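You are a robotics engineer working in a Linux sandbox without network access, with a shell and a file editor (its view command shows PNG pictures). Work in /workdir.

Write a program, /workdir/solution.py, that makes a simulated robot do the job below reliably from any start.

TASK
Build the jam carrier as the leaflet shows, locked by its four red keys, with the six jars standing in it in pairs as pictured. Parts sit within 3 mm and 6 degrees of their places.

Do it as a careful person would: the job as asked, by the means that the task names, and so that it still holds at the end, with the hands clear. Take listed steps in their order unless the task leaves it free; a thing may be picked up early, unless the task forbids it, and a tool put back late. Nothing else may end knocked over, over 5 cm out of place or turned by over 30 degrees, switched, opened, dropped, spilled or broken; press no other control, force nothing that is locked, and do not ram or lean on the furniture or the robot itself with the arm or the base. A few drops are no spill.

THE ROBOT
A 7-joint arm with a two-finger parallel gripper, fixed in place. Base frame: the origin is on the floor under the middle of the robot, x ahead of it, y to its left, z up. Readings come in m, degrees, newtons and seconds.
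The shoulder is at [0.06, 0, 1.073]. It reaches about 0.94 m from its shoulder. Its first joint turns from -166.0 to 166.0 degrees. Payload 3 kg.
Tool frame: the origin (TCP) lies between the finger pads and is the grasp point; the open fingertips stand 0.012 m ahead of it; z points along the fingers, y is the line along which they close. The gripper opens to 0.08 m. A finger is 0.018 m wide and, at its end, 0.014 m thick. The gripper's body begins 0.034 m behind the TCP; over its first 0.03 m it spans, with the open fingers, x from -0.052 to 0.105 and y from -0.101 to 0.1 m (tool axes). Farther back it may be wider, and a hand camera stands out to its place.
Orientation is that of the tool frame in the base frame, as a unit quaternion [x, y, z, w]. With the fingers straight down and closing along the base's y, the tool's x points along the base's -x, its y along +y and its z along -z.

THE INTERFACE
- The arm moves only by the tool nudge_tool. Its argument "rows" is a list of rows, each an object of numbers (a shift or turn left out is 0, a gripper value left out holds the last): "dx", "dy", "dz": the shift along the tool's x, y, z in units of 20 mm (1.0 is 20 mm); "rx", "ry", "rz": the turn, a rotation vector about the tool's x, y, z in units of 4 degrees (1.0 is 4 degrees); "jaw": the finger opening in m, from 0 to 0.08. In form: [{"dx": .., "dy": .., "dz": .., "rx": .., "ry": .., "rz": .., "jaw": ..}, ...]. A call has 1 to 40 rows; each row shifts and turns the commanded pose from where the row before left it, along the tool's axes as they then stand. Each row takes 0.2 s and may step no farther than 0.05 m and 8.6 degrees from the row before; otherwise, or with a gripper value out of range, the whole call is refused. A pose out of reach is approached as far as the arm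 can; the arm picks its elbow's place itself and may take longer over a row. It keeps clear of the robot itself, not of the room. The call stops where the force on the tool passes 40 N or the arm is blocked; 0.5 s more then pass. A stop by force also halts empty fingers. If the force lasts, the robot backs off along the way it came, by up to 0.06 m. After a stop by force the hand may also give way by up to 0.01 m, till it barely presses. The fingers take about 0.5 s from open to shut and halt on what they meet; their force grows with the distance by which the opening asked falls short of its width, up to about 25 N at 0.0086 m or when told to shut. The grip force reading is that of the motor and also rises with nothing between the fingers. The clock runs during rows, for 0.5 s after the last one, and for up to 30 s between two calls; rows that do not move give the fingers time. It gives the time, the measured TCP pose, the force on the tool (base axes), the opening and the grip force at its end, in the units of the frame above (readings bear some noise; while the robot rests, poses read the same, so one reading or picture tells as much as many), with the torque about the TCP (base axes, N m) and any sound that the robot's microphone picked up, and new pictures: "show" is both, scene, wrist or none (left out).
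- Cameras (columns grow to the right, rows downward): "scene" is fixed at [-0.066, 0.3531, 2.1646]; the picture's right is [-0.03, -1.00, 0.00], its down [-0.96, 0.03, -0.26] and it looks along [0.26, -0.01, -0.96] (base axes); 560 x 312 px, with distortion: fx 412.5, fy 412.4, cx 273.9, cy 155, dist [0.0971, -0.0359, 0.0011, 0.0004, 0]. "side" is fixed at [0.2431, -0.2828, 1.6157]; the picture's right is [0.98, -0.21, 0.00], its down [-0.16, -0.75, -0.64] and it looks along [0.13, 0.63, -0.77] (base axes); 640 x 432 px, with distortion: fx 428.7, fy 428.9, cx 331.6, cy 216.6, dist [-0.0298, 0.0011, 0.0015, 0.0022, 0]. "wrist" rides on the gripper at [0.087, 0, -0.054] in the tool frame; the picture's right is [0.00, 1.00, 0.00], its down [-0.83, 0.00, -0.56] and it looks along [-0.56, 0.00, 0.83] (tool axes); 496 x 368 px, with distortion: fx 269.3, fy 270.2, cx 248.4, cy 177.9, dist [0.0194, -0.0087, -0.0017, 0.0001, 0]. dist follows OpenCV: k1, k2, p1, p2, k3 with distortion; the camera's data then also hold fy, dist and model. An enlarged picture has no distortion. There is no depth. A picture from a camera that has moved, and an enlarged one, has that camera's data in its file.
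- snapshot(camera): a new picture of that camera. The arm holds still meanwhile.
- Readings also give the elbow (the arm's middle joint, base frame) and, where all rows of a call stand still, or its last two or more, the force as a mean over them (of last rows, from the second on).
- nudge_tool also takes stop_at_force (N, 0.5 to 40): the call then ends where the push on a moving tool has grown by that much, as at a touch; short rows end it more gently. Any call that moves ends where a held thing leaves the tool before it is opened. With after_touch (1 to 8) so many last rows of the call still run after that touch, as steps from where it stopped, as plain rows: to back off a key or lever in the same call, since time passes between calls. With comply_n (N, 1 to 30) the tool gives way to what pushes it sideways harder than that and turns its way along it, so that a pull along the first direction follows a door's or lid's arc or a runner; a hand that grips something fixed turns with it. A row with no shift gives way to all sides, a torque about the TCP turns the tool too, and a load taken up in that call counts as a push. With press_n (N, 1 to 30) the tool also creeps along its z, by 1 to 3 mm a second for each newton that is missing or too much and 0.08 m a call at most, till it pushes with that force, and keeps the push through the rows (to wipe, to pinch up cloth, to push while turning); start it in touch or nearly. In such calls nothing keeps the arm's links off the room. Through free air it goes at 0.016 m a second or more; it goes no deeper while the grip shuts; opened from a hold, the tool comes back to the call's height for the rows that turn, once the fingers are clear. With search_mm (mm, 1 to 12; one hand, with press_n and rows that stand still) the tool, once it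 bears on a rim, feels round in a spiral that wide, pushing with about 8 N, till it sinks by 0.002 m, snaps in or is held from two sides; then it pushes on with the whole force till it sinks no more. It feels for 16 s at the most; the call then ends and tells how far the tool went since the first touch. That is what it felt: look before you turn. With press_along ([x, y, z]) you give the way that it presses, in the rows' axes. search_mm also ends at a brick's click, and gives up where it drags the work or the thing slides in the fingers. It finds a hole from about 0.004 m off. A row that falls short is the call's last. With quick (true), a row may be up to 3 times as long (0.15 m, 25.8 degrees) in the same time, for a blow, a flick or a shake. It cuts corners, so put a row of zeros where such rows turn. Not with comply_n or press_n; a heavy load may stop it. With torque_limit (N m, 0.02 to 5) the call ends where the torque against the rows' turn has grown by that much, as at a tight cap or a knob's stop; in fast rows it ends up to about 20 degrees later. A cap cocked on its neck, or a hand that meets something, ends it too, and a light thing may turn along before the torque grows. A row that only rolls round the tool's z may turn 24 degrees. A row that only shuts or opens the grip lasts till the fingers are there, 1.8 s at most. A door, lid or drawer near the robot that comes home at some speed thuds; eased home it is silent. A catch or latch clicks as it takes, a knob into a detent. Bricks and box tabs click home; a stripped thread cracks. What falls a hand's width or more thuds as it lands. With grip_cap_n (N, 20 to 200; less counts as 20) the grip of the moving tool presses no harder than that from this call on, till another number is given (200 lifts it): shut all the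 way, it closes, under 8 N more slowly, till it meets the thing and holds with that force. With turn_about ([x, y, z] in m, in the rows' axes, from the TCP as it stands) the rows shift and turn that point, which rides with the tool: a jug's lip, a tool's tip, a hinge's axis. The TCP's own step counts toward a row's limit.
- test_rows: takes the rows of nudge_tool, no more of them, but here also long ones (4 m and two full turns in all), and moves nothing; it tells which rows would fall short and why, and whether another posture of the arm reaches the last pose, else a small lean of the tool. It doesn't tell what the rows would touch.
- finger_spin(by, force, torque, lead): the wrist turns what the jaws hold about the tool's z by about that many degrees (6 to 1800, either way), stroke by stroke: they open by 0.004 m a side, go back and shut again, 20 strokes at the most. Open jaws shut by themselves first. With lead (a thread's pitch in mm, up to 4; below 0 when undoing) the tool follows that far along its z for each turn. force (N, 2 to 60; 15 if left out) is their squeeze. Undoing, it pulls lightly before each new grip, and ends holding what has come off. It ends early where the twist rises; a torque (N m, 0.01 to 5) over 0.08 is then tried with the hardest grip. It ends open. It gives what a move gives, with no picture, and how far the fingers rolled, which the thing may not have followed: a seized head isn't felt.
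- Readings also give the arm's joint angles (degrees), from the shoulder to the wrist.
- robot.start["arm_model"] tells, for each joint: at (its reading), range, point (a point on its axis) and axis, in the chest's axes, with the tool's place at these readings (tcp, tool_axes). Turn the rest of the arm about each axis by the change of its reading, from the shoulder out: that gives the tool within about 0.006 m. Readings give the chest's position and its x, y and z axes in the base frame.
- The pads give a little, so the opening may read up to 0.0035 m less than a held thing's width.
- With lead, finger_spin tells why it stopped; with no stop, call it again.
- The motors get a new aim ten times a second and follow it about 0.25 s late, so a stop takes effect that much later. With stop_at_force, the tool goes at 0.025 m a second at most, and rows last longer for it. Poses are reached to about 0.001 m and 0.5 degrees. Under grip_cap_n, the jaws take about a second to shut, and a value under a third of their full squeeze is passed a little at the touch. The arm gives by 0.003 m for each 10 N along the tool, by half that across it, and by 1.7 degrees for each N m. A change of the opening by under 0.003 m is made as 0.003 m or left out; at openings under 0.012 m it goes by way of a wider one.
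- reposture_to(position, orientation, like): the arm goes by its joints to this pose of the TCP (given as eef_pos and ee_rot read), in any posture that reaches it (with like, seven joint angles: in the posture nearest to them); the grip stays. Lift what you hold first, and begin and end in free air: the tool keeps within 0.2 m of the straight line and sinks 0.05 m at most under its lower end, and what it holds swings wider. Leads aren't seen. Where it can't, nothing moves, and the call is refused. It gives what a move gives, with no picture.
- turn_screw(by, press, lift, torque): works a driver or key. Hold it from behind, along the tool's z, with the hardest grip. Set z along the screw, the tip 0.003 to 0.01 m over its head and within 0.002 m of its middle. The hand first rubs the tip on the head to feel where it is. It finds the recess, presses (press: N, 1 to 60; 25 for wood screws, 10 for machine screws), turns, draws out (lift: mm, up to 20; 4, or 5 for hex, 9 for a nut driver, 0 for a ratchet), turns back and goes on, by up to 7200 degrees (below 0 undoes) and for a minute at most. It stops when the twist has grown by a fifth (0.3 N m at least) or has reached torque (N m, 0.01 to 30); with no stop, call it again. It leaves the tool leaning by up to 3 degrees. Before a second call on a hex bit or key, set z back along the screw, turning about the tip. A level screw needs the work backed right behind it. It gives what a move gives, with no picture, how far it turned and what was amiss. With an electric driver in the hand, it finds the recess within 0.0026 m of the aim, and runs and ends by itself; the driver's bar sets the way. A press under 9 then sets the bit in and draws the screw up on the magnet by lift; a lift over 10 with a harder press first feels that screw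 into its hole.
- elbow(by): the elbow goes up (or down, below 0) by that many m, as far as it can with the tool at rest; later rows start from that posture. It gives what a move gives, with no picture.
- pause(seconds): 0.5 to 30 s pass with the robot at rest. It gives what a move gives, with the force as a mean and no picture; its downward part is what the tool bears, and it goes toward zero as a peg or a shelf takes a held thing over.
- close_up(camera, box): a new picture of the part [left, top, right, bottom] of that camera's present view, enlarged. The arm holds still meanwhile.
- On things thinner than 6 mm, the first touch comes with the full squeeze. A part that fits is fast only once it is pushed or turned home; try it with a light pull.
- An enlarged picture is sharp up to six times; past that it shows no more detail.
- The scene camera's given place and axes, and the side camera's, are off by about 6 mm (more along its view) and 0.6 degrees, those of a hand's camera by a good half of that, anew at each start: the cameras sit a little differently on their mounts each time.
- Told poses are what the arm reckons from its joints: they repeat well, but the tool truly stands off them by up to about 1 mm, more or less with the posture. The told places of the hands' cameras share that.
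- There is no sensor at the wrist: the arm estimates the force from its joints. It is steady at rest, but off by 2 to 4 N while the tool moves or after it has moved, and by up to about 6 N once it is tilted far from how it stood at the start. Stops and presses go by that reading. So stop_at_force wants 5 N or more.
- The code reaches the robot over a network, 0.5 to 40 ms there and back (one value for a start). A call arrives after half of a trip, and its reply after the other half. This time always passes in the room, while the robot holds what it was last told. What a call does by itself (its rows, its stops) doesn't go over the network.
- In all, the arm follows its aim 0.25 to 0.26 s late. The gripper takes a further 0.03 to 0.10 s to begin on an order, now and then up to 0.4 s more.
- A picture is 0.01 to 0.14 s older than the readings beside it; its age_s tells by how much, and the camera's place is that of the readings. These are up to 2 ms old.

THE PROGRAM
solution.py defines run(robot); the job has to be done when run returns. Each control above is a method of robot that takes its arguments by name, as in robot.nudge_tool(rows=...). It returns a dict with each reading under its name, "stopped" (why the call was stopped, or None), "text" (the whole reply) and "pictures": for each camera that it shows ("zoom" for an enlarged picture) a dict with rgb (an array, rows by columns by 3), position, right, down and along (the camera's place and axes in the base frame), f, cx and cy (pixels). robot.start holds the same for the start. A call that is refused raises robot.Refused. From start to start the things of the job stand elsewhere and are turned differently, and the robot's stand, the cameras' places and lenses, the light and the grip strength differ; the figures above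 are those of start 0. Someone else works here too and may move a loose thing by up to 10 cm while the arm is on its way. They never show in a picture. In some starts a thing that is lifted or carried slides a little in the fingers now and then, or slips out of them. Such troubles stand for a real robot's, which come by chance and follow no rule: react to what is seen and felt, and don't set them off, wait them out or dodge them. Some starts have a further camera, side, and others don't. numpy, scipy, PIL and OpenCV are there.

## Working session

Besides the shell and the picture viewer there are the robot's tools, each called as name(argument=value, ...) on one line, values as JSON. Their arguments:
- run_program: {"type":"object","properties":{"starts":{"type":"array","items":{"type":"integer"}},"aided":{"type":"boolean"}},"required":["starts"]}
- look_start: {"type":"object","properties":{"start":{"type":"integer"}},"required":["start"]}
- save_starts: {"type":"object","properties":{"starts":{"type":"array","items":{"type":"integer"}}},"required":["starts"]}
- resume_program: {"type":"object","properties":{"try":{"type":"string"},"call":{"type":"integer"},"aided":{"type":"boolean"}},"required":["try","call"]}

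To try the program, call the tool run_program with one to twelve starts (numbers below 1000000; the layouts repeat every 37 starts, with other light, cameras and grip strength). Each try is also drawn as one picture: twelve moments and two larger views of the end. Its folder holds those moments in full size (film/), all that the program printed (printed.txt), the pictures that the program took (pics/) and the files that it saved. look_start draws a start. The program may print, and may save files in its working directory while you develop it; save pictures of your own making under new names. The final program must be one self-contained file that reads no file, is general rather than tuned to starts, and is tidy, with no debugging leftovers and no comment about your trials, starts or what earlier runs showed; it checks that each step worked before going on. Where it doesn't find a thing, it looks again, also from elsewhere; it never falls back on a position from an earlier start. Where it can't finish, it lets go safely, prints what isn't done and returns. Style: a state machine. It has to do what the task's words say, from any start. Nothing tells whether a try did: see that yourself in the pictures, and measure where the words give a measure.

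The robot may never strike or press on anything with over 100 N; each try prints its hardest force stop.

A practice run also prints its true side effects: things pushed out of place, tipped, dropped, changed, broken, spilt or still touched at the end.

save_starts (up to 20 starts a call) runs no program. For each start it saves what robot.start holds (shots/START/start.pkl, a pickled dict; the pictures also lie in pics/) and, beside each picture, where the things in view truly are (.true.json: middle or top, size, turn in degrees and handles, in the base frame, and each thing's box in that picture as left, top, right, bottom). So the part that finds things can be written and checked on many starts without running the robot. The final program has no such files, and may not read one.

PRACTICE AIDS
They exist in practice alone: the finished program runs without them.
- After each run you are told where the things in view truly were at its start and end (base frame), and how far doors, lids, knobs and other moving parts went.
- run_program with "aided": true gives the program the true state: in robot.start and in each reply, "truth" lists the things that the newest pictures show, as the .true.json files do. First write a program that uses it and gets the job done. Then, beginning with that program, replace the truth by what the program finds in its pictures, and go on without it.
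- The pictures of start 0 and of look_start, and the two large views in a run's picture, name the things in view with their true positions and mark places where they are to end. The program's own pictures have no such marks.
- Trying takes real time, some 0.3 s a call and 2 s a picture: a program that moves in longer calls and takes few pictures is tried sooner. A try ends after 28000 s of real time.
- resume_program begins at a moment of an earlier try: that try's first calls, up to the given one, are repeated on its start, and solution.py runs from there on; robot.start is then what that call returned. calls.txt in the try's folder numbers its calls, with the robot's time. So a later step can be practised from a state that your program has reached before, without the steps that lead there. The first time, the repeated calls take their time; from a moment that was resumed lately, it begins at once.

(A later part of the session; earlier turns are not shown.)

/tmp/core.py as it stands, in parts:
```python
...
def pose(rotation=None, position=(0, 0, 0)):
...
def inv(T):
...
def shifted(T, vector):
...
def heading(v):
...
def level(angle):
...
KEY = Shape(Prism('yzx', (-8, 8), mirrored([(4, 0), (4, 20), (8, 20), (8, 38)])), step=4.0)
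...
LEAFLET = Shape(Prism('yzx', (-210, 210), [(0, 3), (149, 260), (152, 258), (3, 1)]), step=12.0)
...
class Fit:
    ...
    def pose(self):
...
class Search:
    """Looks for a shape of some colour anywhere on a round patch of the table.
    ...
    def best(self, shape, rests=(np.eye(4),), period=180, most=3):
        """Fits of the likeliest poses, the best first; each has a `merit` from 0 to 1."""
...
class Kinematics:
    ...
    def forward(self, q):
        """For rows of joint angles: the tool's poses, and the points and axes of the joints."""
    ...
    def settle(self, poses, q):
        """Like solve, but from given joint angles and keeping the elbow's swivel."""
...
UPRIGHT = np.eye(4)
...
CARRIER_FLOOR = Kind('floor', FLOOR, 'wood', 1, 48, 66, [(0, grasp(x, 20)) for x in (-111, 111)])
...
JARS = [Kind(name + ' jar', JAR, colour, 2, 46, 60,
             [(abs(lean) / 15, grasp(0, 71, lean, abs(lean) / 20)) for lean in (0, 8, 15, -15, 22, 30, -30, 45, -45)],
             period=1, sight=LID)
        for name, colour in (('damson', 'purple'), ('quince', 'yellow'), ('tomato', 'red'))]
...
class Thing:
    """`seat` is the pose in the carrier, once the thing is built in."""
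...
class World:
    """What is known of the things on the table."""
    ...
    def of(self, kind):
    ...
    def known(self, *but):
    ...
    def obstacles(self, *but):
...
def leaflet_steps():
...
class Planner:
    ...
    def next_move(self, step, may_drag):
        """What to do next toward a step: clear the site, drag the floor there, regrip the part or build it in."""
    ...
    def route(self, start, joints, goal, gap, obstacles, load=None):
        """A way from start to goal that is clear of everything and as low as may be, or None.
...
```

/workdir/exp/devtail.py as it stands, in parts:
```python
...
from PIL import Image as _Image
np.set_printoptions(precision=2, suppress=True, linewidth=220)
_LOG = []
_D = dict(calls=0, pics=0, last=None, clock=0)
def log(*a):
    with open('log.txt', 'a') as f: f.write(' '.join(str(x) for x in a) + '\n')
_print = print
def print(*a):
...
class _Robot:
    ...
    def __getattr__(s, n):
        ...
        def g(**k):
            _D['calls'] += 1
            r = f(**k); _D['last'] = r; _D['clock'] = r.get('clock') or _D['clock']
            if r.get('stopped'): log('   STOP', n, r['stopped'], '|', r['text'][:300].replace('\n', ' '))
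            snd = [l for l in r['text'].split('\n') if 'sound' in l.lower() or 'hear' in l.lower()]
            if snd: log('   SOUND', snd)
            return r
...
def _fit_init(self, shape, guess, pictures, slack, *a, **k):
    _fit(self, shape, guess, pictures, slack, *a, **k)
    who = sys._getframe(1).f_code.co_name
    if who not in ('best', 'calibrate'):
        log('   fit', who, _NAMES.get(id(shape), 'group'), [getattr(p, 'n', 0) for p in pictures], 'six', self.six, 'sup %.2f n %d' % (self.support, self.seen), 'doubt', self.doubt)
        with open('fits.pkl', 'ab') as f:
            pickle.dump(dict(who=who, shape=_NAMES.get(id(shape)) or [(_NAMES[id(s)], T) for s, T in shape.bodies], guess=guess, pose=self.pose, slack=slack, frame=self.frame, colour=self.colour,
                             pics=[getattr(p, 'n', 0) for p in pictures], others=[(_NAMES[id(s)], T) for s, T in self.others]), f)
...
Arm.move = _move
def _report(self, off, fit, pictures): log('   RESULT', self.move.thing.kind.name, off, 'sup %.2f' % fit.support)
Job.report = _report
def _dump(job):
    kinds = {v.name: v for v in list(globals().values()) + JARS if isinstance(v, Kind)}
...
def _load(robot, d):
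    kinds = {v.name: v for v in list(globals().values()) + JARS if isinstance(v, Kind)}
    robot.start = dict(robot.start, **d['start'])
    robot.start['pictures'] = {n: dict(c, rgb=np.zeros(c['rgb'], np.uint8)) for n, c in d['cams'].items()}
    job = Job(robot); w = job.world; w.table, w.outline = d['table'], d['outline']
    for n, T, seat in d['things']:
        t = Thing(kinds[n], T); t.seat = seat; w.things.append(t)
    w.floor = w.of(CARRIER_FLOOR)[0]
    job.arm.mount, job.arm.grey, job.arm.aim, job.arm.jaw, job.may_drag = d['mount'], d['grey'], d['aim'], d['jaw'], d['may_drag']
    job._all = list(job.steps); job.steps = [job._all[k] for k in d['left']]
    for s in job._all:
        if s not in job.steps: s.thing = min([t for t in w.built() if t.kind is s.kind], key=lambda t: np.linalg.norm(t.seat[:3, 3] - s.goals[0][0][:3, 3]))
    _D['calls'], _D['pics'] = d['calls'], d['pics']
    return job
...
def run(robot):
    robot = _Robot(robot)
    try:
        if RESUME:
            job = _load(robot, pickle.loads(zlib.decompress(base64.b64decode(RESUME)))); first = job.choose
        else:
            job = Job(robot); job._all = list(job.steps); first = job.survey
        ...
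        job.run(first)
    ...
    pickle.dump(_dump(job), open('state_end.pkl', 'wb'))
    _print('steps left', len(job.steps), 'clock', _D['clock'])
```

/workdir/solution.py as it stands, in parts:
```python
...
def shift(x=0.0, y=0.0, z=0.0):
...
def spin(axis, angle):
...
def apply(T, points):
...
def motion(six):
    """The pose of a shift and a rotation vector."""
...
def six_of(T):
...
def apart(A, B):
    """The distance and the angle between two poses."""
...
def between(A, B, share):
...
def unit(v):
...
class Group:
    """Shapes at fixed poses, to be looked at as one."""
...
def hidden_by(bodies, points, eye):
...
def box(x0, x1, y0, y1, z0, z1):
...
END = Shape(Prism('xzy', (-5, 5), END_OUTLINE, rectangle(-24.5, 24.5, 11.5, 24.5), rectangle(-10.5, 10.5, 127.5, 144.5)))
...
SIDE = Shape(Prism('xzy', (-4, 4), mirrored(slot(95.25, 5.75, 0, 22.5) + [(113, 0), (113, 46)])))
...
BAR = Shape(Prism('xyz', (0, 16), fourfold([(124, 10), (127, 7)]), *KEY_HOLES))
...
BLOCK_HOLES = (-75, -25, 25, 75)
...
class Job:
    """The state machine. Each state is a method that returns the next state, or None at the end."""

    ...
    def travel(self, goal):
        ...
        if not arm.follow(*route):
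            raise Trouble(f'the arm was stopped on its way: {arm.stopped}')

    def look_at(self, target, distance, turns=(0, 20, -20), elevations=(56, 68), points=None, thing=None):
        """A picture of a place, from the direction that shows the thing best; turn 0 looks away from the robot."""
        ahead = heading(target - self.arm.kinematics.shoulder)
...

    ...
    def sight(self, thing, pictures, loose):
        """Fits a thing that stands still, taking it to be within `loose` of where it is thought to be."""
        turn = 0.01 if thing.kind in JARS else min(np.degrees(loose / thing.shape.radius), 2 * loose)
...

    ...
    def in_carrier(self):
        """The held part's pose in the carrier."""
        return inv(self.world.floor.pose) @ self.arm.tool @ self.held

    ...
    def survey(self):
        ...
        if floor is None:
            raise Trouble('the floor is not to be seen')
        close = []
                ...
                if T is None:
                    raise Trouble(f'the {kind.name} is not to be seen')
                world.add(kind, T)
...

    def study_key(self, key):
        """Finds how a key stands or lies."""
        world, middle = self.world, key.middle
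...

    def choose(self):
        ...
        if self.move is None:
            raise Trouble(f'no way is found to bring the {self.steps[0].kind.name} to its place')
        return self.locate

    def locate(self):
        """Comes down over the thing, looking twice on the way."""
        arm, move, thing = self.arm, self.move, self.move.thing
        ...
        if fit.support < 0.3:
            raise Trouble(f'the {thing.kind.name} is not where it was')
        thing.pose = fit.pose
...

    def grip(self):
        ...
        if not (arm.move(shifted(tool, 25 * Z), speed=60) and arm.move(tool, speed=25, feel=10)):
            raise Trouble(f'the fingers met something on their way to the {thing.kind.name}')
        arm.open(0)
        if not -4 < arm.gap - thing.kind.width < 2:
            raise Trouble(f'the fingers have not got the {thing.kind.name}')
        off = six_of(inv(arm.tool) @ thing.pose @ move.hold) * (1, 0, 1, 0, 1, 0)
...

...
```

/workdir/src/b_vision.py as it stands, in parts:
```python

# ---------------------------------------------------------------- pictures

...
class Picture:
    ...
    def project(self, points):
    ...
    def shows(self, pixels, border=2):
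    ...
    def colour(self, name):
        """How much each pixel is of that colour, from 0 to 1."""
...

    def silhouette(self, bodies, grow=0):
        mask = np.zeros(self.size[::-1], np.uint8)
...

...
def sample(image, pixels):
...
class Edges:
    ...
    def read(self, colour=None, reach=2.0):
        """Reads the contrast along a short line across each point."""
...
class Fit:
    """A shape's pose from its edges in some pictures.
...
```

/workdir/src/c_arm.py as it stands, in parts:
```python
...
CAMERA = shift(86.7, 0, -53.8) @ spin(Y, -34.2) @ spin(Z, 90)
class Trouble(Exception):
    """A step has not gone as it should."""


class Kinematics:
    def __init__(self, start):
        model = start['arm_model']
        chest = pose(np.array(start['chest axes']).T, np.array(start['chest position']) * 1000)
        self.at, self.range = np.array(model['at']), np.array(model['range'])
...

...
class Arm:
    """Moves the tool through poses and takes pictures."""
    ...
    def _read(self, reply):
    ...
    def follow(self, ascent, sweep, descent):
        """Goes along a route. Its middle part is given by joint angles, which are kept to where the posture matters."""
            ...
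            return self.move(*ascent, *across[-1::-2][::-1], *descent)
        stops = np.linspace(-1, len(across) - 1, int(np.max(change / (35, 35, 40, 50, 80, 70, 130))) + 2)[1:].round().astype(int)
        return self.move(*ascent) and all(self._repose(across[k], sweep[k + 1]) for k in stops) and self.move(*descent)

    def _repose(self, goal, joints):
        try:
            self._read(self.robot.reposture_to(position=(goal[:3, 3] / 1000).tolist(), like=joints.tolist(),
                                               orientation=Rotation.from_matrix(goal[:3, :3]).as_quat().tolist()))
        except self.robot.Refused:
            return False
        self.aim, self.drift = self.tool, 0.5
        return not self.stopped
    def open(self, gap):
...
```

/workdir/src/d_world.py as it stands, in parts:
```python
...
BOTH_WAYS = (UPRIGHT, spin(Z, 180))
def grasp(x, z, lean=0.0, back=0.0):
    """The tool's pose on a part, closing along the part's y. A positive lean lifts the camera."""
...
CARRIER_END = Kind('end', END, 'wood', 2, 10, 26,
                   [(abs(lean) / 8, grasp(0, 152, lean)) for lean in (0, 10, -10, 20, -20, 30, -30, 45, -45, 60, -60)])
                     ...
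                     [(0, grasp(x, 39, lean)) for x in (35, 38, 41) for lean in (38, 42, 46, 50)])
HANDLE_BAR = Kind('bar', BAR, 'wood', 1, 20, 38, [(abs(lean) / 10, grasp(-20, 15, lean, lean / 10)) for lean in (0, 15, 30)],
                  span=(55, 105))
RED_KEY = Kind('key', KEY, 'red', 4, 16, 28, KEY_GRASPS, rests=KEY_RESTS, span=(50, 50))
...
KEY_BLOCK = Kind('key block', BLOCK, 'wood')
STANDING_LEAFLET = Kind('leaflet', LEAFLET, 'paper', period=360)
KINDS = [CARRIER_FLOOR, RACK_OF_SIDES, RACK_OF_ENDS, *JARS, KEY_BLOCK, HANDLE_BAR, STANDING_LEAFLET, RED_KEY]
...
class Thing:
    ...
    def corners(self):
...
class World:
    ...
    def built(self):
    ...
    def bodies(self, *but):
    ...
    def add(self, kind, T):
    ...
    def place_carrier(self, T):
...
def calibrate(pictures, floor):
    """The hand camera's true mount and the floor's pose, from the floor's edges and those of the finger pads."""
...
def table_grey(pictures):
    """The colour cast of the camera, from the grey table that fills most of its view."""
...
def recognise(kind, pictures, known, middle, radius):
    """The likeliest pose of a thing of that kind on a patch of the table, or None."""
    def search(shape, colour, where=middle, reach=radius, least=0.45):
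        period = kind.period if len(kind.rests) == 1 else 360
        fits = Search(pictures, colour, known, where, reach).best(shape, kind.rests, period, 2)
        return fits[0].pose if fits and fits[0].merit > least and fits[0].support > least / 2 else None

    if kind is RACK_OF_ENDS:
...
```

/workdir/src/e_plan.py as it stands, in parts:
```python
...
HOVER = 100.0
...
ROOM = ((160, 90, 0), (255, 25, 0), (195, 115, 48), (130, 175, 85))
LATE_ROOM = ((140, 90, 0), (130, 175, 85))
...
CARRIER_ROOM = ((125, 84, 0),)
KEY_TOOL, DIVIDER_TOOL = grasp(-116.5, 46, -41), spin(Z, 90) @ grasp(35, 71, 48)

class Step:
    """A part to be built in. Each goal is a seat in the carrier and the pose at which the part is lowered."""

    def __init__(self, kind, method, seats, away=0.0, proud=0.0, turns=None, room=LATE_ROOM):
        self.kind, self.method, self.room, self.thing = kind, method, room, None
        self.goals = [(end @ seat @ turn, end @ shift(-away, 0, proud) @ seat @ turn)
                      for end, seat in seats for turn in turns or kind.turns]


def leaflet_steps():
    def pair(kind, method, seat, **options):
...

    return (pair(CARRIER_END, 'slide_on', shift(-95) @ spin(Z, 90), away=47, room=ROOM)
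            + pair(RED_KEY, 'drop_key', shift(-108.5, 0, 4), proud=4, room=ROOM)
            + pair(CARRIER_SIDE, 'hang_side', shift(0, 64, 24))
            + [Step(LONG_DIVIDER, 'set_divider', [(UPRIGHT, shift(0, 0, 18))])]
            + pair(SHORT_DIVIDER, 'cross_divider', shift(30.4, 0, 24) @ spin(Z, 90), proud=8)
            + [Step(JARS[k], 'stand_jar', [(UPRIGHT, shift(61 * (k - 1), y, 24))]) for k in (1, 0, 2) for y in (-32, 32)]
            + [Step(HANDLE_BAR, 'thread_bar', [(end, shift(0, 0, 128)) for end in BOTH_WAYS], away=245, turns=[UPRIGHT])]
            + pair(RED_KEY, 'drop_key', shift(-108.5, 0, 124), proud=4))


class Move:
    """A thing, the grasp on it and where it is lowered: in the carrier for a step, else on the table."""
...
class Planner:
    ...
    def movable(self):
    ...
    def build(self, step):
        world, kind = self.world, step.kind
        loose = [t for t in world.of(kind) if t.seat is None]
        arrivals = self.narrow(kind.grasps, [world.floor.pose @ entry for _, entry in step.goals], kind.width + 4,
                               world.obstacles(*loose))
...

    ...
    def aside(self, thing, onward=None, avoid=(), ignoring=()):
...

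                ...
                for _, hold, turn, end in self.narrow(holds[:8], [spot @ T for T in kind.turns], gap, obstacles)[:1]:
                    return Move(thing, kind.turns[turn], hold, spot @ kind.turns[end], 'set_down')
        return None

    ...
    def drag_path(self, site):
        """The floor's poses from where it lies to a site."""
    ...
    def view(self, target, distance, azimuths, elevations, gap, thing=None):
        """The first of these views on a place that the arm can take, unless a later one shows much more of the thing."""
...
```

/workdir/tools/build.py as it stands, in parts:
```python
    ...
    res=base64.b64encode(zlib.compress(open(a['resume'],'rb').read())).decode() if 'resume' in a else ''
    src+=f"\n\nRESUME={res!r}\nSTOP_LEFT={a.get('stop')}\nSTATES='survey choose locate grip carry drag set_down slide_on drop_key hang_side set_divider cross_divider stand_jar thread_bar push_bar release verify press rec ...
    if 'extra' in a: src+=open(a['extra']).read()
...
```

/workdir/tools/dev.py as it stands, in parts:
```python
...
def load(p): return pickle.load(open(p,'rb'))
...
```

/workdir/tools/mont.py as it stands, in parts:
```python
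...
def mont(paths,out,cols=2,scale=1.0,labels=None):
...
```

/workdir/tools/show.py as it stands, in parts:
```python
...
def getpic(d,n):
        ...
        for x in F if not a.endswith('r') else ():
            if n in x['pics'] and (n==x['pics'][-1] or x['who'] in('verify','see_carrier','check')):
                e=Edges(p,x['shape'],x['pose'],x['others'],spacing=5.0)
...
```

```bash
cd /workdir; cat >> tools/show.py <<'E'
E
cat > tools/st.py <<'E'
"""offline: job from a saved state"""
import sys; sys.path.insert(0,'/workdir/tools')
from show import *
KN={v.name:v for v in list(vars(core).values())+JARS if isinstance(v,Kind)}
def state(path):
    d=load(path); w=World(d['table']); w.outline=d['outline']
    for n,T,seat in d['things']:
        t=Thing(KN[n],T); t.seat=seat; w.things.append(t)
    w.floor=(w.of(CARRIER_FLOOR) or [None])[0]
    kin=Kinematics(d['start']); steps=leaflet_steps()
    return d,w,kin,Planner(w,kin),[steps[k] for k in d['left']]
E
cat > /tmp/r1.py <<'E'
import sys; sys.path.insert(0,'/workdir/tools')
from st import *
d,w,kin,P,steps=state('runs/012_start6/state_0229.pkl')
print(kin.range.T)
m=P.next_move(steps[0],False)
start=shifted(m.thing.pose@m.turn@m.hold,100*Z); goal=shifted(w.floor.pose@m.entry@m.hold,100*Z)
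q=kin.settle([start],[[77,15,12,145,120,31,22]])[0][0]
r=P.route(start,q,goal,4,w.obstacles(m.thing),(m.thing.shape,inv(m.hold)))
sweep=r[1]; print(len(r[0]),len(sweep),len(r[2]))
change=np.abs(sweep[-1]-sweep[0])
stops=np.linspace(-1,len(sweep)-2,int(np.max(change/(35,35,40,50,80,70,130)))+2).round().astype(int)
for k in stops: print(sweep[k+1].round(),kin.forward(sweep[k+1:k+2])[0][0][:3,3].round())
# leaflet
for dd in ('runs/012_start3','runs/010_start3','runs/012_start6'):
    d,w,kin,P,steps=state(dd+'/state_end.pkl' if dd[-1]=='3' else dd+'/state_0030.pkl')
    pics=[getpic(dd,n) for n in range(1,9)]
    for p in pics: p.camera=p.tool@d['mount']; p.grey=d['grey']
    a=heading(w.floor.pose[:3,3]-kin.shoulder)
    S=Search(pics,'paper',[k for k in w.known() if k[2]!='paper' and k[0] is not KEY],np.r_[kin.shoulder[:2],740]+900*level(a),350)
    print([(f.pose[:3,3].round(),round(heading(f.pose[:3,0])),'%.2f %.2f'%(f.merit,f.support)) for f in S.best(LEAFLET,(UPRIGHT,),360,2)])
    if dd=='runs/012_start3': mont([np.dstack([(e*127+128)]*3).astype(np.uint8)[::-2,::-2].copy() for e in S.evidence],'/workdir/pics/m.png',4)
E
python /tmp/r1.py
```

```text
[[-164.  -99. -164.    6. -164.  -33. -209.]
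 [ 164.   99.  164.  174.  164.  179.  119.]]
4 84 3
[ 79. -16.  12. 153.  86.  30.  67.] [  31.  463. 1001.]
[ 61.  -8.  18. 145.  19.  20.  20.] [ 162.  512. 1012.]
[ 44.  -0.  24. 136. -46.  11. -25.] [ 246.  552. 1031.]
[  26.    8.   30.  128. -113.    2.  -71.] [ 313.  524. 1001.]
[(array([ 821., -154.,  742.]), -84, '0.79 0.88')]
[(array([ 822., -154.,  741.]), -84, '0.80 0.90')]
[(array([515., 591., 742.]), -42, '0.78 0.90')]
```

View /workdir/pics/m.png

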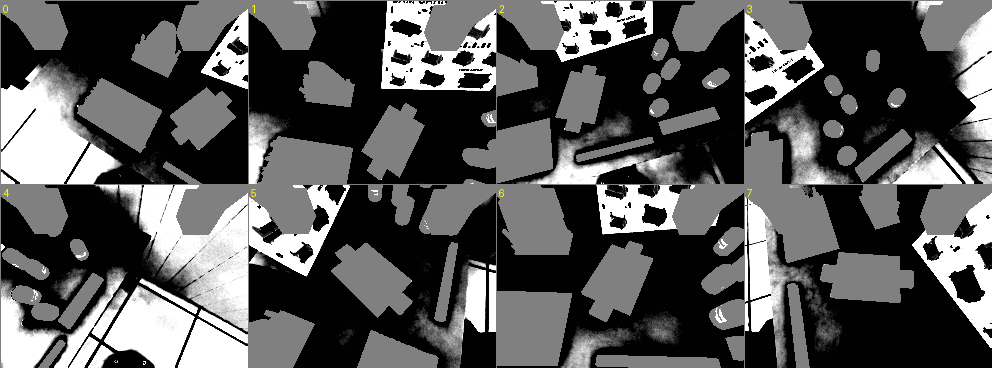

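```bash
cd /workdir; cat > src/f_job.py <<'E'


# ---------------------------------------------------------------- the job

PATIENCE = 8
AROUND = np.vstack([np.eye(3), -np.eye(3)])
SIDEWAYS = ((-40, -65, -15, -95, -125), (40, 65, 15, 95, 125))


def misfit(shape, T, goal):
    """How far the shape's corners are from where they should be."""
    return np.linalg.norm(apply(T, shape.corners) - apply(goal, shape.corners), axis=1).max()


class Job:
    """The state machine. Each state is a method that returns the next state, or None at the end."""

    def __init__(self, robot):
        self.robot, self.arm = robot, Arm(robot)
        self.world = World(self.arm.kinematics.shoulder[2] - 333)
        self.planner = Planner(self.world, self.arm.kinematics)
        self.steps = leaflet_steps()
        self.may_drag = True
        self.move = self.held = None
        self.troubles, self.lost = [], []

    def run(self, state):
        while state:
            try:
                state = state()
            except Trouble as trouble:
                self.troubles.append(trouble)
                state = self.recover if len(self.troubles) < PATIENCE else self.give_up

    # ------------------------------------------------------------ moving

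    @property
    def carried(self):
        return None if self.held is None else self.move.thing

    def go(self, *poses, **how):
        if not self.arm.move(*poses, **how):
            raise Trouble(f'the hand did not get through: {self.arm.stopped}')

    def travel(self, goal):
        arm = self.arm
        load = self.carried and (self.carried.shape, self.held)
        route = self.planner.route(arm.aim, arm.joints, goal, arm.gap, self.world.obstacles(self.carried), load)
        if route is None:
            raise Trouble('there is no clear way for the arm')
        if not arm.follow(*route):
            raise Trouble(f'the arm was stopped on its way: {arm.stopped}')

    def holding(self, T):
        """The tool's pose that brings the held part to a pose in the carrier."""
        return self.world.floor.pose @ T @ inv(self.held)

    def in_carrier(self):
        """The held part's pose in the carrier."""
        return inv(self.world.floor.pose) @ self.arm.tool @ self.held

    def put(self, T, up=0.0, **how):
        self.go(self.holding(shifted(T, up * Z)), **how)

    def push(self, T, speed=15):
        """Moves the held part toward a pose in the carrier until it is there or meets something."""
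        self.arm.move(self.holding(T), speed=speed, feel=8, free=False)
        self.check_grip()

    def wiggle(self, start, end, swings, strokes):
        """Feeds the held part slowly from one pose to another while swinging it, so that it finds a narrow opening."""
        swings = itertools.cycle([sense * swing for swing in swings for sense in (1, -1)])
        self.put(start, speed=25, free=False)
        poses = [shifted(between(start, end, (k + 1) / (strokes + 1)), next(swings)) for k in range(strokes)] + [end]
        self.go(*map(self.holding, poses), speed=6.5, free=False)

    def check_grip(self):
        if self.arm.gap < self.move.thing.kind.width / 2:
            raise Trouble(f'the {self.move.thing.kind.name} is not in the fingers')

    # ------------------------------------------------------------ looking

    def outward(self, azimuth, reach):
        return np.r_[self.arm.kinematics.shoulder[:2], self.world.table] + reach * level(azimuth)

    def look_at(self, target, distance, turns, elevations=(56, 68), points=None, thing=None):
        """A picture of a place, from the direction that shows the thing best; turn 0 looks away from the robot."""
        ahead = heading(target - self.arm.kinematics.shoulder)
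        tool = self.planner.view(target, distance, [ahead + turn for turn in turns], elevations, self.arm.gap, thing)
        if tool is None:
            return []
        self.travel(tool)
        return [self.arm.picture(points)]

    def look_round(self, target, distance, **how):
        return [picture for turns in SIDEWAYS for picture in self.look_at(target, distance, turns, **how)]

    def look_over_table(self, distance=530, turn=0):
        """Pictures of the whole table, and the middle of what they show."""
        scene = self.robot.start['pictures']['scene']
        eye, along = np.array(scene['position']) * 1000, np.array(scene['along'])
        ahead = heading(eye + along * (self.world.table - eye[2]) / along[2] - self.arm.kinematics.shoulder)
        return self.outward(ahead, 600), [picture for side, reach in ((44, 580), (22, 720), (0, 560), (-22, 720), (-44, 580))
                                          for picture in self.look_at(self.outward(ahead + side, reach), distance, (turn,), (70,))]

    def sight(self, thing, pictures, loose):
        """Fits a thing that stands still, taking it to be within `loose` of where it is thought to be."""
        turn = 0.01 if thing.kind in JARS else min(np.degrees(loose / thing.shape.radius), 2 * loose)
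        return Fit(thing.kind.sight, thing.pose, pictures, (loose, loose, 0.8, 0.3, 0.3, turn), thing.level_frame,
                   self.world.bodies(thing), thing.kind.colour)

    def see_carrier(self, pictures, slack):
        """Finds where the carrier stands now; the slack is along it and across it."""
        world = self.world
        parts = [t for t in world.built() if t.kind not in JARS + [HANDLE_BAR, RED_KEY]]
        guess = shift(*world.floor.pose[:2, 3], world.table) @ spin(Z, heading(world.floor.pose[:3, 0]))
        fit = Fit(Group([(t.shape, t.seat) for t in parts]), guess, pictures, (*slack, 0.7, 0.1, 0.1, slack[1] / 2),
                  guess, world.bodies(*parts))
        if fit.support < 0.3:
            raise Trouble('the carrier is not where it was', world.floor)
        world.place_carrier(fit.pose)

    def see_held(self, picture):
        """Finds how the part sits in the fingers, where it can shift and pivot."""
        thing, tool = self.move.thing, self.arm.tool
        fits = []
        for shifts, pivot in ((1, 1), (5, 6), (12, 20)):
            if not fits or fits[-1].support < 0.65:
                fits.append(Fit(thing.kind.sight, tool @ self.held, [picture], (shifts, 0.2, shifts, 0.2, pivot, 0.2), tool,
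                                self.world.bodies(thing), thing.kind.colour))
        fit = max(fits, key=lambda f: f.support - 0.1 * fits.index(f))
        if fit.support > 0.3:
            self.held = inv(tool) @ fit.pose
        thing.pose = tool @ self.held

    def observe(self, *places, slack=(1.5, 1.5)):
        """Measures the held part and the carrier in one picture that shows the part and these points of the carrier."""
        self.check_grip()
        part = apply(self.in_carrier(), self.move.thing.shape.corners)
        picture = self.arm.picture(apply(self.world.floor.pose, np.vstack([part, *places])))
        self.see_held(picture)
        self.see_carrier([picture], slack)
        return picture

    def expect(self, T, within):
        """Checks that the held part has got to a pose in the carrier."""
        if misfit(self.move.thing.shape, self.in_carrier(), T) > within:
            raise Trouble(f'the {self.move.thing.kind.name} does not go in')

    def watch(self, pictures):
        """Checks that the loose things in view are where they were."""
        for thing in self.planner.movable():
            seen = np.concatenate([[]] + [picture.coloured(thing.kind.sight, thing.pose, thing.kind.colour, self.world.bodies(thing))
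                                          for picture in pictures])
            if len(seen) > 25 and seen.mean() < 0.25:
                raise Trouble(f'the {thing.kind.name} is not where it was', thing)

    def study_key(self, key):
        """Finds how a key stands or lies."""
        world, middle = self.world, key.middle
        block = world.of(KEY_BLOCK)[0].pose
        for x in BLOCK_HOLES:
            if np.linalg.norm((apply(block, (x, 0, 0)) - middle)[:2]) < 14:
                key.pose = block @ shift(x, 0, 4)
                return
        pictures = self.look_round(middle, 250, elevations=(48, 58, 70), points=middle + 32 * AROUND, thing=key)
        T = recognise(RED_KEY, pictures, world.known(key), np.r_[middle[:2], world.table], 25) if pictures else None
        if T is not None:
            key.pose = T
            key.pose = self.sight(key, pictures, 2).pose

    # ------------------------------------------------------------ states: finding and fetching

    def survey(self):
        """Looks over the table, calibrates the hand camera and finds everything."""
        world, arm = self.world, self.arm
        world.things.clear()
        again = len(self.troubles)
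        middle, pictures = self.look_over_table(530 - 25 * (again % 3), 25 * ((again + 1) % 3 - 1))
        arm.grey = table_grey(pictures)
        for picture in pictures:
            picture.grey, picture.camera = arm.grey, picture.tool @ CAMERA
        floor = recognise(CARRIER_FLOOR, pictures, [], middle, 650)
        if floor is None:
            raise Trouble('the floor is not to be seen')
        for turn, elevation in ((-70, 66), (0, 60), (70, 66)):
            pictures += self.look_at(floor[:3, 3], 400, (turn, 0.7 * turn), (elevation, 76))
        arm.mount, floor = calibrate(pictures, floor)
        world.table = middle[2] = floor[2, 3]
        for picture in pictures:
            picture.camera = picture.tool @ arm.mount
        world.add(CARRIER_FLOOR, floor)
        for kind in KINDS:
            while len(world.of(kind)) < kind.count:
                behind = self.outward(heading(middle - arm.kinematics.shoulder), 870)
                T = recognise(kind, pictures, world.known(), *((behind, 300) if kind is STANDING_LEAFLET else (middle, 650)))
                if T is None:
                    raise Trouble(f'the {kind.name} is not to be seen')
                world.add(kind, T)
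        world.outline = ConvexHull(np.vstack([t.corners[:, :2] for t in world.things])).equations
        for key in world.of(RED_KEY):
            self.study_key(key)
        self.troubles.clear()
        return self.choose

    def choose(self):
        if not self.steps:
            return self.inspect
        self.move = self.planner.next_move(self.steps[0], self.may_drag)
        if self.move is None:
            raise Trouble(f'no way is found to bring the {self.steps[0].kind.name} to its place')
        return self.locate

    def locate(self):
        """Comes down over the thing, looking twice on the way."""
        arm, move, thing = self.arm, self.move, self.move.thing
        arm.jaw = max(thing.kind.jaw, 40)
        self.travel(shifted(thing.pose @ move.turn @ move.hold, HOVER * Z))
        self.watch([arm.picture()])
        pictures = []
        for height, loose in ((35, 5), (25, 1.5)):
            pictures.append(arm.picture(np.vstack([thing.corners + d for d in 2 * loose * AROUND])))
            fit = self.sight(thing, pictures, loose)
            if fit.support < 0.35:
                raise Trouble(f'the {thing.kind.name} is not where it was', thing)
            thing.pose, arm.jaw = fit.pose, thing.kind.jaw
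            self.go(shifted(thing.pose @ move.turn @ move.hold, height * Z), speed=4 * height)
        return self.grip

    def grip(self):
        arm, move, thing = self.arm, self.move, self.move.thing
        thing.pose, move.turn = thing.pose @ move.turn, UPRIGHT
        if not arm.move(thing.pose @ move.hold, speed=25, feel=10):
            raise Trouble(f'the fingers met something on their way to the {thing.kind.name}', thing)
        arm.open(0)
        if not -4 < arm.gap - thing.kind.width < 2:
            raise Trouble(f'the fingers have not got the {thing.kind.name}', thing)
        off = six_of(inv(arm.tool) @ thing.pose @ move.hold) * (1, 0, 1, 0, 1, 0)
        self.held = motion(off) @ inv(move.hold)
        return getattr(self, move.method) if move.method in ('drag', 'push_bar') else self.lift

    def lift(self):
        self.go(shifted(self.arm.aim, 30 * Z), speed=50)
        self.go(shifted(self.arm.aim, (HOVER - 30) * Z))
        self.check_grip()
        return self.carry

    def carry(self):
        move = self.move
        self.see_held(self.arm.picture(apply(self.arm.tool @ self.held, move.thing.shape.corners)))
        entry = move.entry if move.step is None else self.world.floor.pose @ move.entry @ move.step.askew
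        self.travel(shifted(entry @ inv(self.held), HOVER * Z))
        return getattr(self, move.method)

    # ------------------------------------------------------------ states: placing

    def drag(self):
        """Slides the floor over the table to the site."""
        world = self.world
        to_hand = inv(world.floor.pose) @ self.arm.aim
        self.go(*[T @ to_hand for T in self.planner.drag_path(self.move.entry)[1:]], speed=50)
        self.may_drag = False
        return self.release

    def set_down(self):
        arm = self.arm
        self.see_held(arm.picture(apply(arm.tool @ self.held, self.move.thing.shape.corners)))
        tool = self.move.entry @ inv(self.held)
        self.go(shifted(tool, 12 * Z), speed=80)
        arm.move(shifted(tool, -0.5 * Z), speed=12, feel=8, free=False)
        return self.release

    def slide_on(self):
        """Stands an end on the table before the tenon, takes it anew as it stands, and slides it home."""
        arm, move, floor = self.arm, self.move, self.world.floor
        outward = unit(move.entry[:3, 3] - move.seat[:3, 3])
        near = apply(move.seat, END.corners[END.corners[:, 2] < 30]), apply(move.entry, END.corners)
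        self.observe(*near)
        self.put(move.entry, 5, speed=100)
        self.put(move.entry, -1, speed=10, free=False)
        arm.open(CARRIER_END.width + 5)
        self.go(arm.tool)
        arm.open(0)
        standing = self.in_carrier()
        self.held = inv(arm.tool) @ floor.pose @ shift(*standing[:2, 3]) @ spin(Z, heading(standing[:3, 0]))
        height = arm.tool[2, 3] - 0.3

        def slide(out, **how):
            now = self.in_carrier()
            goal = shift(*(move.seat[:3, 3] + out * outward)) @ spin(Z, heading(move.seat[:3, 0]) - heading(now[:3, 0]))
            tool = floor.pose @ goal @ shift(*-now[:2, 3]) @ inv(floor.pose) @ arm.tool
            arm.move(shifted(tool, (height - tool[2, 3]) * Z), free=False, speed=20, **how)

        self.observe(*near)
        slide(40)
        for out, within in ((24, 4), (-4, 3)):
            slide(out, feel=8)
            self.observe(*near, slack=(5, 1.5))
            self.expect(shifted(move.seat, max(out, 0) * outward), within)
        return self.release

    def drop_key(self):
        """Slides a key down the end's face into the tenon; pushing it against that face also closes the joint."""
        seat = self.move.seat
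        outward = unit(seat[:3, 3] * (1, 1, 0))
        hole = apply(seat, box(-20, 20, -28, 28, 10, 20).corners)
        tipped = pose(None, seat[:3, 3]) @ spin(np.cross(Z, outward), 2) @ pose(seat[:3, :3])
        for up in (45, 27):
            self.put(shifted(tipped, 4 * outward), up, speed=2 * up)
            self.observe(hole, slack=(0.3, 1.5))
        flush = shifted(tipped, -3 * outward)
        self.put(flush, 22.5, speed=12, free=False)
        self.wiggle(shifted(flush, 21 * Z), shifted(flush, 16.5 * Z - 1.5 * outward), [1.2 * Y], 6)
        self.push(shifted(seat, 4 * Z - 4.5 * outward))
        self.expect(shifted(seat, 4 * Z - 4.5 * outward), 3)
        return self.release

    def lower_in(self, narrows, within=2.5):
        """Lowers the held part to its entry, wiggling it through each narrow: the height, and the ways to swing."""
        move = self.move
        seat = apply(move.seat, move.thing.shape.corners)
        self.observe(seat)
        self.put(move.seat, narrows[0][0] + 12, speed=70)
        self.observe(seat)
        for height, swings in narrows:
            self.wiggle(shifted(move.seat, (height + 1) * Z), shifted(move.seat, (height - 4.5) * Z), swings, 4 + 2 * len(swings))
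        self.push(move.entry)
        self.observe(seat)
        self.expect(move.entry, within)
        return self.release

    def hang_side(self):
        self.observe(apply(self.move.seat, SIDE.corners))
        self.put(self.move.seat, 55, speed=100)
        return self.lower_in([(23, [1.2 * X, 1.1 * Y])])

    def set_divider(self):
        return self.lower_in([(6, [1.1 * Y])])

    def cross_divider(self):
        return self.lower_in([(46, [1.3 * Y]), (18, [1.1 * X])])

    def stand_jar(self):
        seat = self.move.seat
        cell = apply(seat, box(-45, 45, -45, 45, 0, 46).corners)
        self.observe(cell)
        self.put(seat, 56, speed=80)
        self.observe(cell)
        self.push(seat, speed=25)
        self.expect(seat, 4)
        return self.release

    def thread_bar(self):
        """Feeds the bar through the first end until it lies balanced there."""
        move = self.move
        hole = apply(move.seat, box(-8, 8, -25, 25, -15, 31).corners)
        for up in (25, 0):
            self.put(move.entry, up, speed=80)
            self.observe(hole)
        self.wiggle(move.seat @ shift(-134), move.seat @ shift(-125), [1.5 * Z], 10)
        self.push(move.seat @ shift(-110))
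        self.observe(hole, slack=(4, 1.5))
        self.expect(move.seat @ shift(-110), 5)
        self.push(move.seat @ shift(2), speed=25)
        self.expect(move.seat @ shift(2), 4)
        return self.release

    def push_bar(self):
        """Feeds the bar on through the second end; the last strokes to and fro leave both ends upright."""
        seat = self.move.seat
        self.put(seat @ shift(-90), speed=15, free=False)
        self.put(seat @ shift(-46), speed=25, free=False)
        self.observe(apply(seat, box(85, 105, -25, 25, -15, 31).corners))
        self.wiggle(seat @ shift(-39), seat @ shift(-30), [1.5 * Z], 10)
        self.push(seat @ shift(3.5))
        self.expect(seat @ shift(3.5), 4)
        for x in (-2, 1.2, 0):
            self.put(seat @ shift(x), speed=10, free=False)
        return self.release

    def pin_bar(self):
        """Sets a key into the bar's hole and draws the bar to the middle with it."""
        seat, bar = self.move.seat, self.world.of(HANDLE_BAR)[0]
        hole = apply(seat, box(-22, 22, -25, 25, 4, 35).corners)
        goal = shifted(seat, 4 * unit(seat[:3, 3] * (1, 1, 0)))
        for up in (48, 28):
            self.put(goal, up, speed=2 * up)
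            picture = self.observe(hole)
            fit = Fit(BAR, bar.pose, [picture], (3, 0.5, 0.4, 0.3, 0.1, 0.2), None, self.world.bodies(bar), HANDLE_BAR.colour)
            bar.pose, bar.seat = fit.pose, inv(self.world.floor.pose) @ fit.pose
            goal = pose(seat[:3, :3], min(apply(bar.seat, [(-108.5, 0, -4), (108.5, 0, -4)]),
                                          key=lambda point: np.linalg.norm(point - seat[:3, 3])))
        self.wiggle(shifted(goal, 21 * Z), shifted(goal, 16 * Z), [1.2 * Y], 6)
        self.push(shifted(goal, 12 * Z))
        self.expect(shifted(goal, 12 * Z), 2.5)
        self.push(shifted(seat, 3 * Z))
        self.expect(shifted(seat, 3 * Z), 2.5)
        return self.release

    # ------------------------------------------------------------ states: checking and mending

    def let_go(self, room=5):
        arm, thing = self.arm, self.move.thing
        thing.pose = arm.tool @ self.held
        if thing is self.world.floor:
            self.world.place_carrier(thing.pose)
        self.held = None
        arm.open(thing.kind.width + room)

    def release(self):
        self.let_go(5 if self.move.step else 10)
        self.go(shifted(self.arm.aim, 25 * Z), speed=40)
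        self.go(shifted(self.arm.aim, (HOVER - 25) * Z))
        return self.verify

    def verify(self):
        """Looks whether the thing has stayed where it was put."""
        world, move, thing = self.world, self.move, self.move.thing
        self.arm.jaw = 70
        if move.method == 'set_down':
            thing.pose = move.entry
            fit = self.sight(thing, [self.arm.picture(thing.corners)], 3)
            if fit.support < 0.35:
                raise Trouble(f'the {thing.kind.name} has not stayed where it was put', thing)
            thing.pose = fit.pose
            return self.choose
        self.may_drag = False
        if move.step:
            thing.pose = world.floor.pose @ move.seat
        pictures = self.look_round(thing.middle, 300, thing=thing)
        self.see_carrier(pictures, (6, 3))
        if move.step:
            thing.seat = None
            fit = self.measure(thing, move.seat, pictures)
            thing.pose = fit.pose
            if not self.seated(thing, move.seat, fit, move.step.within):
                raise Trouble(f'the {thing.kind.name} is not in its place', thing if fit.support < 0.35 else None)
            thing.seat = inv(world.floor.pose) @ fit.pose if thing.kind is HANDLE_BAR else move.seat
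            world.place_carrier(world.floor.pose)
            self.steps.remove(move.step)
            self.troubles.clear()
        self.watch(pictures)
        return self.choose

    def measure(self, thing, seat, pictures):
        """Fits a part at or above its seat."""
        fits = []
        for up, loose in ((0, 1.5), (0, 5), (15, 7)):
            if not fits or fits[-1].support < 0.6:
                turn = min(np.degrees(loose / thing.shape.radius), 1.5 * loose)
                fits.append(Fit(thing.kind.sight, self.world.floor.pose @ shifted(seat, up * Z), pictures,
                                (loose, loose, loose, turn, turn, 0.01 if thing.kind in JARS else turn), None,
                                self.world.bodies(thing), thing.kind.colour))
        return max(fits, key=lambda f: f.support - 0.08 * fits.index(f))

    def seated(self, thing, seat, fit, within):
        off = inv(self.world.floor.pose @ seat @ shift(*thing.shape.middle)) @ fit.pose @ shift(*thing.shape.middle)
        distance, angle = apart(UPRIGHT, off)
        return fit.support > 0.35 and distance < within and angle < 2 * within

    def inspect(self):
        return None

    def recover(self):
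        """Gets the hand clear and takes up the job again where it can."""
        arm, move, trouble = self.arm, self.move, self.troubles[-1]
        if trouble.lost:
            self.lost.append(trouble.lost)
        if self.carried and arm.gap < self.carried.kind.width / 2:
            self.lost.append(self.carried)
            self.let_go()
        elif self.carried and move.method in ('drag', 'push_bar'):
            self.let_go()
        elif self.carried and move.step:
            back = (move.entry[:3, 3] - move.seat[:3, 3]) * (1, 1, 0)
            way = (move.entry[:3, 3] - self.in_carrier()[:3, 3]) @ unit(back)
            if 0 < way < np.linalg.norm(back) + 10 and arm.tool[2, 3] < self.holding(move.entry)[2, 3] + 10:
                arm.move(shifted(arm.tool, way * self.world.floor.pose[:3, :3] @ unit(back)), speed=25, free=False)
        elif not self.carried and move and arm.jaw == 0:
            arm.open(max(arm.gap + 6, move.thing.kind.jaw))
        rise = np.clip(self.world.table + 230 - arm.tool[2, 3], 30, HOVER)
        arm.move(shifted(arm.tool, 25 * Z), speed=30, free=False)
        arm.move(shifted(arm.tool, (rise - 25) * Z), speed=100)
        if self.world.outline is None:
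            return self.survey
        return self.search if self.lost else self.carry if self.carried else self.choose

    def search(self):
        """Looks for a thing that has been moved or has fallen: first near where it was, then all over the table."""
        world, thing = self.world, self.lost[0]
        if not self.carried:
            self.arm.jaw = 70
        place = np.r_[thing.middle[:2], world.table]
        pictures = self.look_round(place, 400, elevations=(62, 74))
        T = recognise(thing.kind, pictures, world.known(thing), place, 200) if pictures else None
        if T is None:
            middle, more = self.look_over_table()
            T = recognise(thing.kind, pictures + more, world.known(thing), middle, 650)
        if T is None:
            raise Trouble(f'the {thing.kind.name} is not to be found')
        self.lost = [t for t in self.lost if t is not thing]
        if thing is world.floor:
            world.place_carrier(min((T @ turn for turn in BOTH_WAYS), key=lambda found: apart(found, thing.pose)[1]))
        else:
            thing.pose = T
        if thing.kind is RED_KEY:
            self.study_key(thing)
        return self.search if self.lost else self.carry if self.carried else self.choose

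    def give_up(self):
        print(f'Stopped because {self.troubles[-1]}. Not done:', ', '.join(step.kind.name for step in self.steps))
        return None


def run(robot):
    job = Job(robot)
    job.run(job.survey)
E
python - <<'E'
def sub(f,a,b):
    s=open(f).read(); assert a in s,(f,a); open(f,'w').write(s.replace(a,b))
sub('src/c_arm.py','''    """A step has not gone as it should."""
''','''    """A step has not gone as it should; `lost` is a thing that has to be found again."""

    def __init__(self, message, lost=None):
        super().__init__(message)
        self.lost = lost
''')
sub('src/c_arm.py','''        stops = np.linspace(-1, len(across) - 1, int(np.max(change / (35, 35, 40, 50, 80, 70, 130))) + 2)[1:].round().astype(int)
        return self.move(*ascent) and all(self._repose(across[k], sweep[k + 1]) for k in stops) and self.move(*descent)

    def _repose(self, goal, joints):
        try:
            self._read(self.robot.reposture_to(position=(goal[:3, 3] / 1000).tolist(), like=joints.tolist(),
                                               orientation=Rotation.from_matrix(goal[:3, :3]).as_quat().tolist()))
        except self.robot.Refused:
            return False
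''','''        stops = np.linspace(0, len(across), int(np.max(change / (35, 35, 40, 50, 80, 70, 130))) + 2).round().astype(int)
        return self.move(*ascent) and all(self._repose(across[a:b], sweep[b]) for a, b in zip(stops, stops[1:])) \\
            and self.move(*descent)

    def _repose(self, poses, joints):
        """Goes by the joints to the last of the poses, or through all of them if the robot refuses that."""
        try:
            self._read(self.robot.reposture_to(position=(poses[-1][:3, 3] / 1000).tolist(), like=joints.tolist(),
                                               orientation=Rotation.from_matrix(poses[-1][:3, :3]).as_quat().tolist()))
        except self.robot.Refused:
            return self.move(*poses)
''')
sub('src/b_vision.py','''    def silhouette(self''','''    def coloured(self, shape, T, colour, others):
        """For each point of a shape that should be in plain view, how much it is of that colour."""
        points, eye = apply(T, shape.skin), self.camera[:3, 3]
        points = points[(((shape.normals @ T[:3, :3].T) * unit(eye - points)).sum(1) > 0.3) & self.shows(self.project(points), 6)]
        points = points[~hidden_by(others + self.in_front, points, eye)]
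        return sample(self.colour(colour), self.project(points)) if len(points) else np.empty(0)

    def silhouette(self''')
sub('src/d_world.py','''        fits = Search(pictures, colour, known, where, reach).best(shape, kind.rests, period, 2)
        return fits[0].pose if fits and fits[0].merit > least and fits[0].support > least / 2 else None
''','''        patch, fits = Search(pictures, colour, known, where, reach), []
        for most in (2, 4, 8):
            if not any(fit.merit > least + 0.15 for fit in fits):
                fits += [fit for fit in patch.best(shape, kind.rests, period, most) if fit.support > least / 2]
        best = max(fits, key=lambda fit: fit.merit, default=None)
        return best.pose if best and best.merit > least else None
''')
sub('src/d_world.py',"[(abs(lean) / 10, grasp(-20, 15, lean, lean / 10)) for lean in (0, 15, 30)],","[(abs(lean + 18) / 10, grasp(-20, 15, lean, abs(lean) / 10)) for lean in (-18, -10, 0, 15, 30)],")
sub('src/e_plan.py','''    def __init__(self, kind, method, seats, away=0.0, proud=0.0, turns=None, room=LATE_ROOM):
        self.kind, self.method, self.room, self.thing = kind, method, room, None
''','''    def __init__(self, kind, method, seats, away=0.0, proud=0.0, turns=None, room=LATE_ROOM, askew=UPRIGHT, within=2.6):
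        self.kind, self.method, self.room, self.askew, self.within = kind, method, room, askew, within
''')
sub('src/e_plan.py',"proud=4, room=ROOM)","proud=4, turns=[UPRIGHT], room=ROOM)") if False else None
sub('src/e_plan.py',"pair(RED_KEY, 'drop_key', shift(-108.5, 0, 4), proud=4, room=ROOM)","pair(RED_KEY, 'drop_key', shift(-108.5, 0, 4), proud=4, turns=[UPRIGHT], room=ROOM)")
sub('src/e_plan.py',"[(UPRIGHT, shift(0, 0, 18))])]","[(UPRIGHT, shift(0, 0, 18))], askew=spin(Z, 14))]")
sub('src/e_plan.py',"shift(61 * (k - 1), y, 24))]) for","shift(61 * (k - 1), y, 24))], within=5) for")
sub('src/e_plan.py','''            + [Step(HANDLE_BAR, 'thread_bar', [(end, shift(0, 0, 128)) for end in BOTH_WAYS], away=245, turns=[UPRIGHT])]
            + pair(RED_KEY, 'drop_key', shift(-108.5, 0, 124), proud=4))''','''            + [Step(HANDLE_BAR, 'thread_bar', [(end, shift(-95, 0, 128)) for end in BOTH_WAYS], away=148, turns=[UPRIGHT], within=8),
               Step(HANDLE_BAR, 'push_bar', [(end, shift(0, 0, 128)) for end in BOTH_WAYS], turns=[UPRIGHT], within=4)]
            + pair(RED_KEY, 'pin_bar', shift(-108.5, 0, 124), proud=3, turns=[UPRIGHT]))''')
sub('src/e_plan.py','''        loose = [t for t in world.of(kind) if t.seat is None]
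''','''        if step.method == 'push_bar':
            bar = world.of(kind)[0]
            seat, entry = min(step.goals, key=lambda goal: apart(world.floor.pose @ goal[0], bar.pose)[1])
            return Move(bar, UPRIGHT, BAR_REGRIP, entry, step.method, step, seat)
        loose = [t for t in world.of(kind) if t.seat is None]
''')
sub('src/e_plan.py',"KEY_TOOL, DIV","BAR_REGRIP = grasp(71, 17)\nKEY_TOOL, DIV")
sub('exp/devtail.py',"            r = f(**k); _D","            try: r = f(**k)\n            except s.Refused as e: log('   REFUSED', n, str(e)[:300], k.get('like')); raise\n            r = r; _D")
sub('exp/devtail.py','''def _report(self, off, fit, pictures): log('   RESULT', self.move.thing.kind.name, off, 'sup %.2f' % fit.support)
Job.report = _report
''','''_seated = Job.seated
def _seated2(self, thing, seat, fit, within):
    ok = _seated(self, thing, seat, fit, within)
    M = shift(*apply(seat, thing.shape.middle))
    log('   RESULT', thing.kind.name, ok, six_of(inv(M) @ inv(self.world.floor.pose) @ fit.pose @ inv(seat) @ M), 'sup %.2f n %d' % (fit.support, fit.seen))
    return ok
Job.seated = _seated2
_tinit = Trouble.__init__
def _tinit2(self, m, lost=None): _tinit(self, m, lost); log('   TROUBLE', m[:150], 'call', _D['calls'], 'pic', _D['pics'])
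Trouble.__init__ = _tinit2
_expect = Job.expect
def _expect2(self, T, within):
    log('   expect %.1f of %.1f' % (misfit(self.move.thing.shape, self.in_carrier(), T), within), six_of(shift(*-T[:3,3]) @ self.in_carrier() @ inv(pose(T[:3,:3])))); return _expect(self, T, within)
Job.expect = _expect2
''')
sub('exp/devtail.py','''    for s in job._all:
        if s not in job.steps: s.thing = min([t for t in w.built() if t.kind is s.kind], key=lambda t: np.linalg.norm(t.seat[:3, 3] - s.goals[0][0][:3, 3]))
''','')
sub('exp/devtail.py',"'sup %.2f n %d' % (self.support, self.seen), 'doubt', self.doubt)","'sup %.2f n %d' % (self.support, self.seen))")
sub('exp/devtail.py',"    with open('log.txt', 'a') as f: f.write(' '.join(str(x) for x in a) + '\\n')","    with open('log.txt', 'a') as f: f.write(' '.join(' '.join(str(x) for x in a).split(' ') if a[0] == 'PRINT' else ' '.join(str(x) for x in a).split()).replace('[ ', '[').replace(' ]', ']') + '\\n')")
sub('exp/devtail.py',"precision=2","precision=1")
sub('exp/devtail.py',"    _print('steps left', len(job.steps), 'clock', _D['clock'])","    _print('steps left', len(job.steps), 'troubles', open('log.txt').read().count('TROUBLE'))")
sub('tools/build.py',"grip carry","grip lift pin_bar carry")
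sub('tools/show.py',"('verify','see_carrier','check')","('measure','see_carrier','check')")
E
python tools/build.py; python -m pyflakes solution.py 2>/dev/null | head
```

```text
Traceback (most recent call last):
  File "/workdir/tools/build.py", line 9, in <module>
    open('/workdir/solution.py','w').write(src); compile(src,'s','exec')
                                                 ~~~~~~~^^^^^^^^^^^^^^^^
  File "s", line 1268
    tools = [T @ end @ tool for tool in (BAR_REGRIP = grasp(71, 17)
                                         ^^^^^^^^^^^^^^^^^^^^^^^^^^
SyntaxError: invalid syntax. Maybe you meant '==' or ':=' instead of '='?
```

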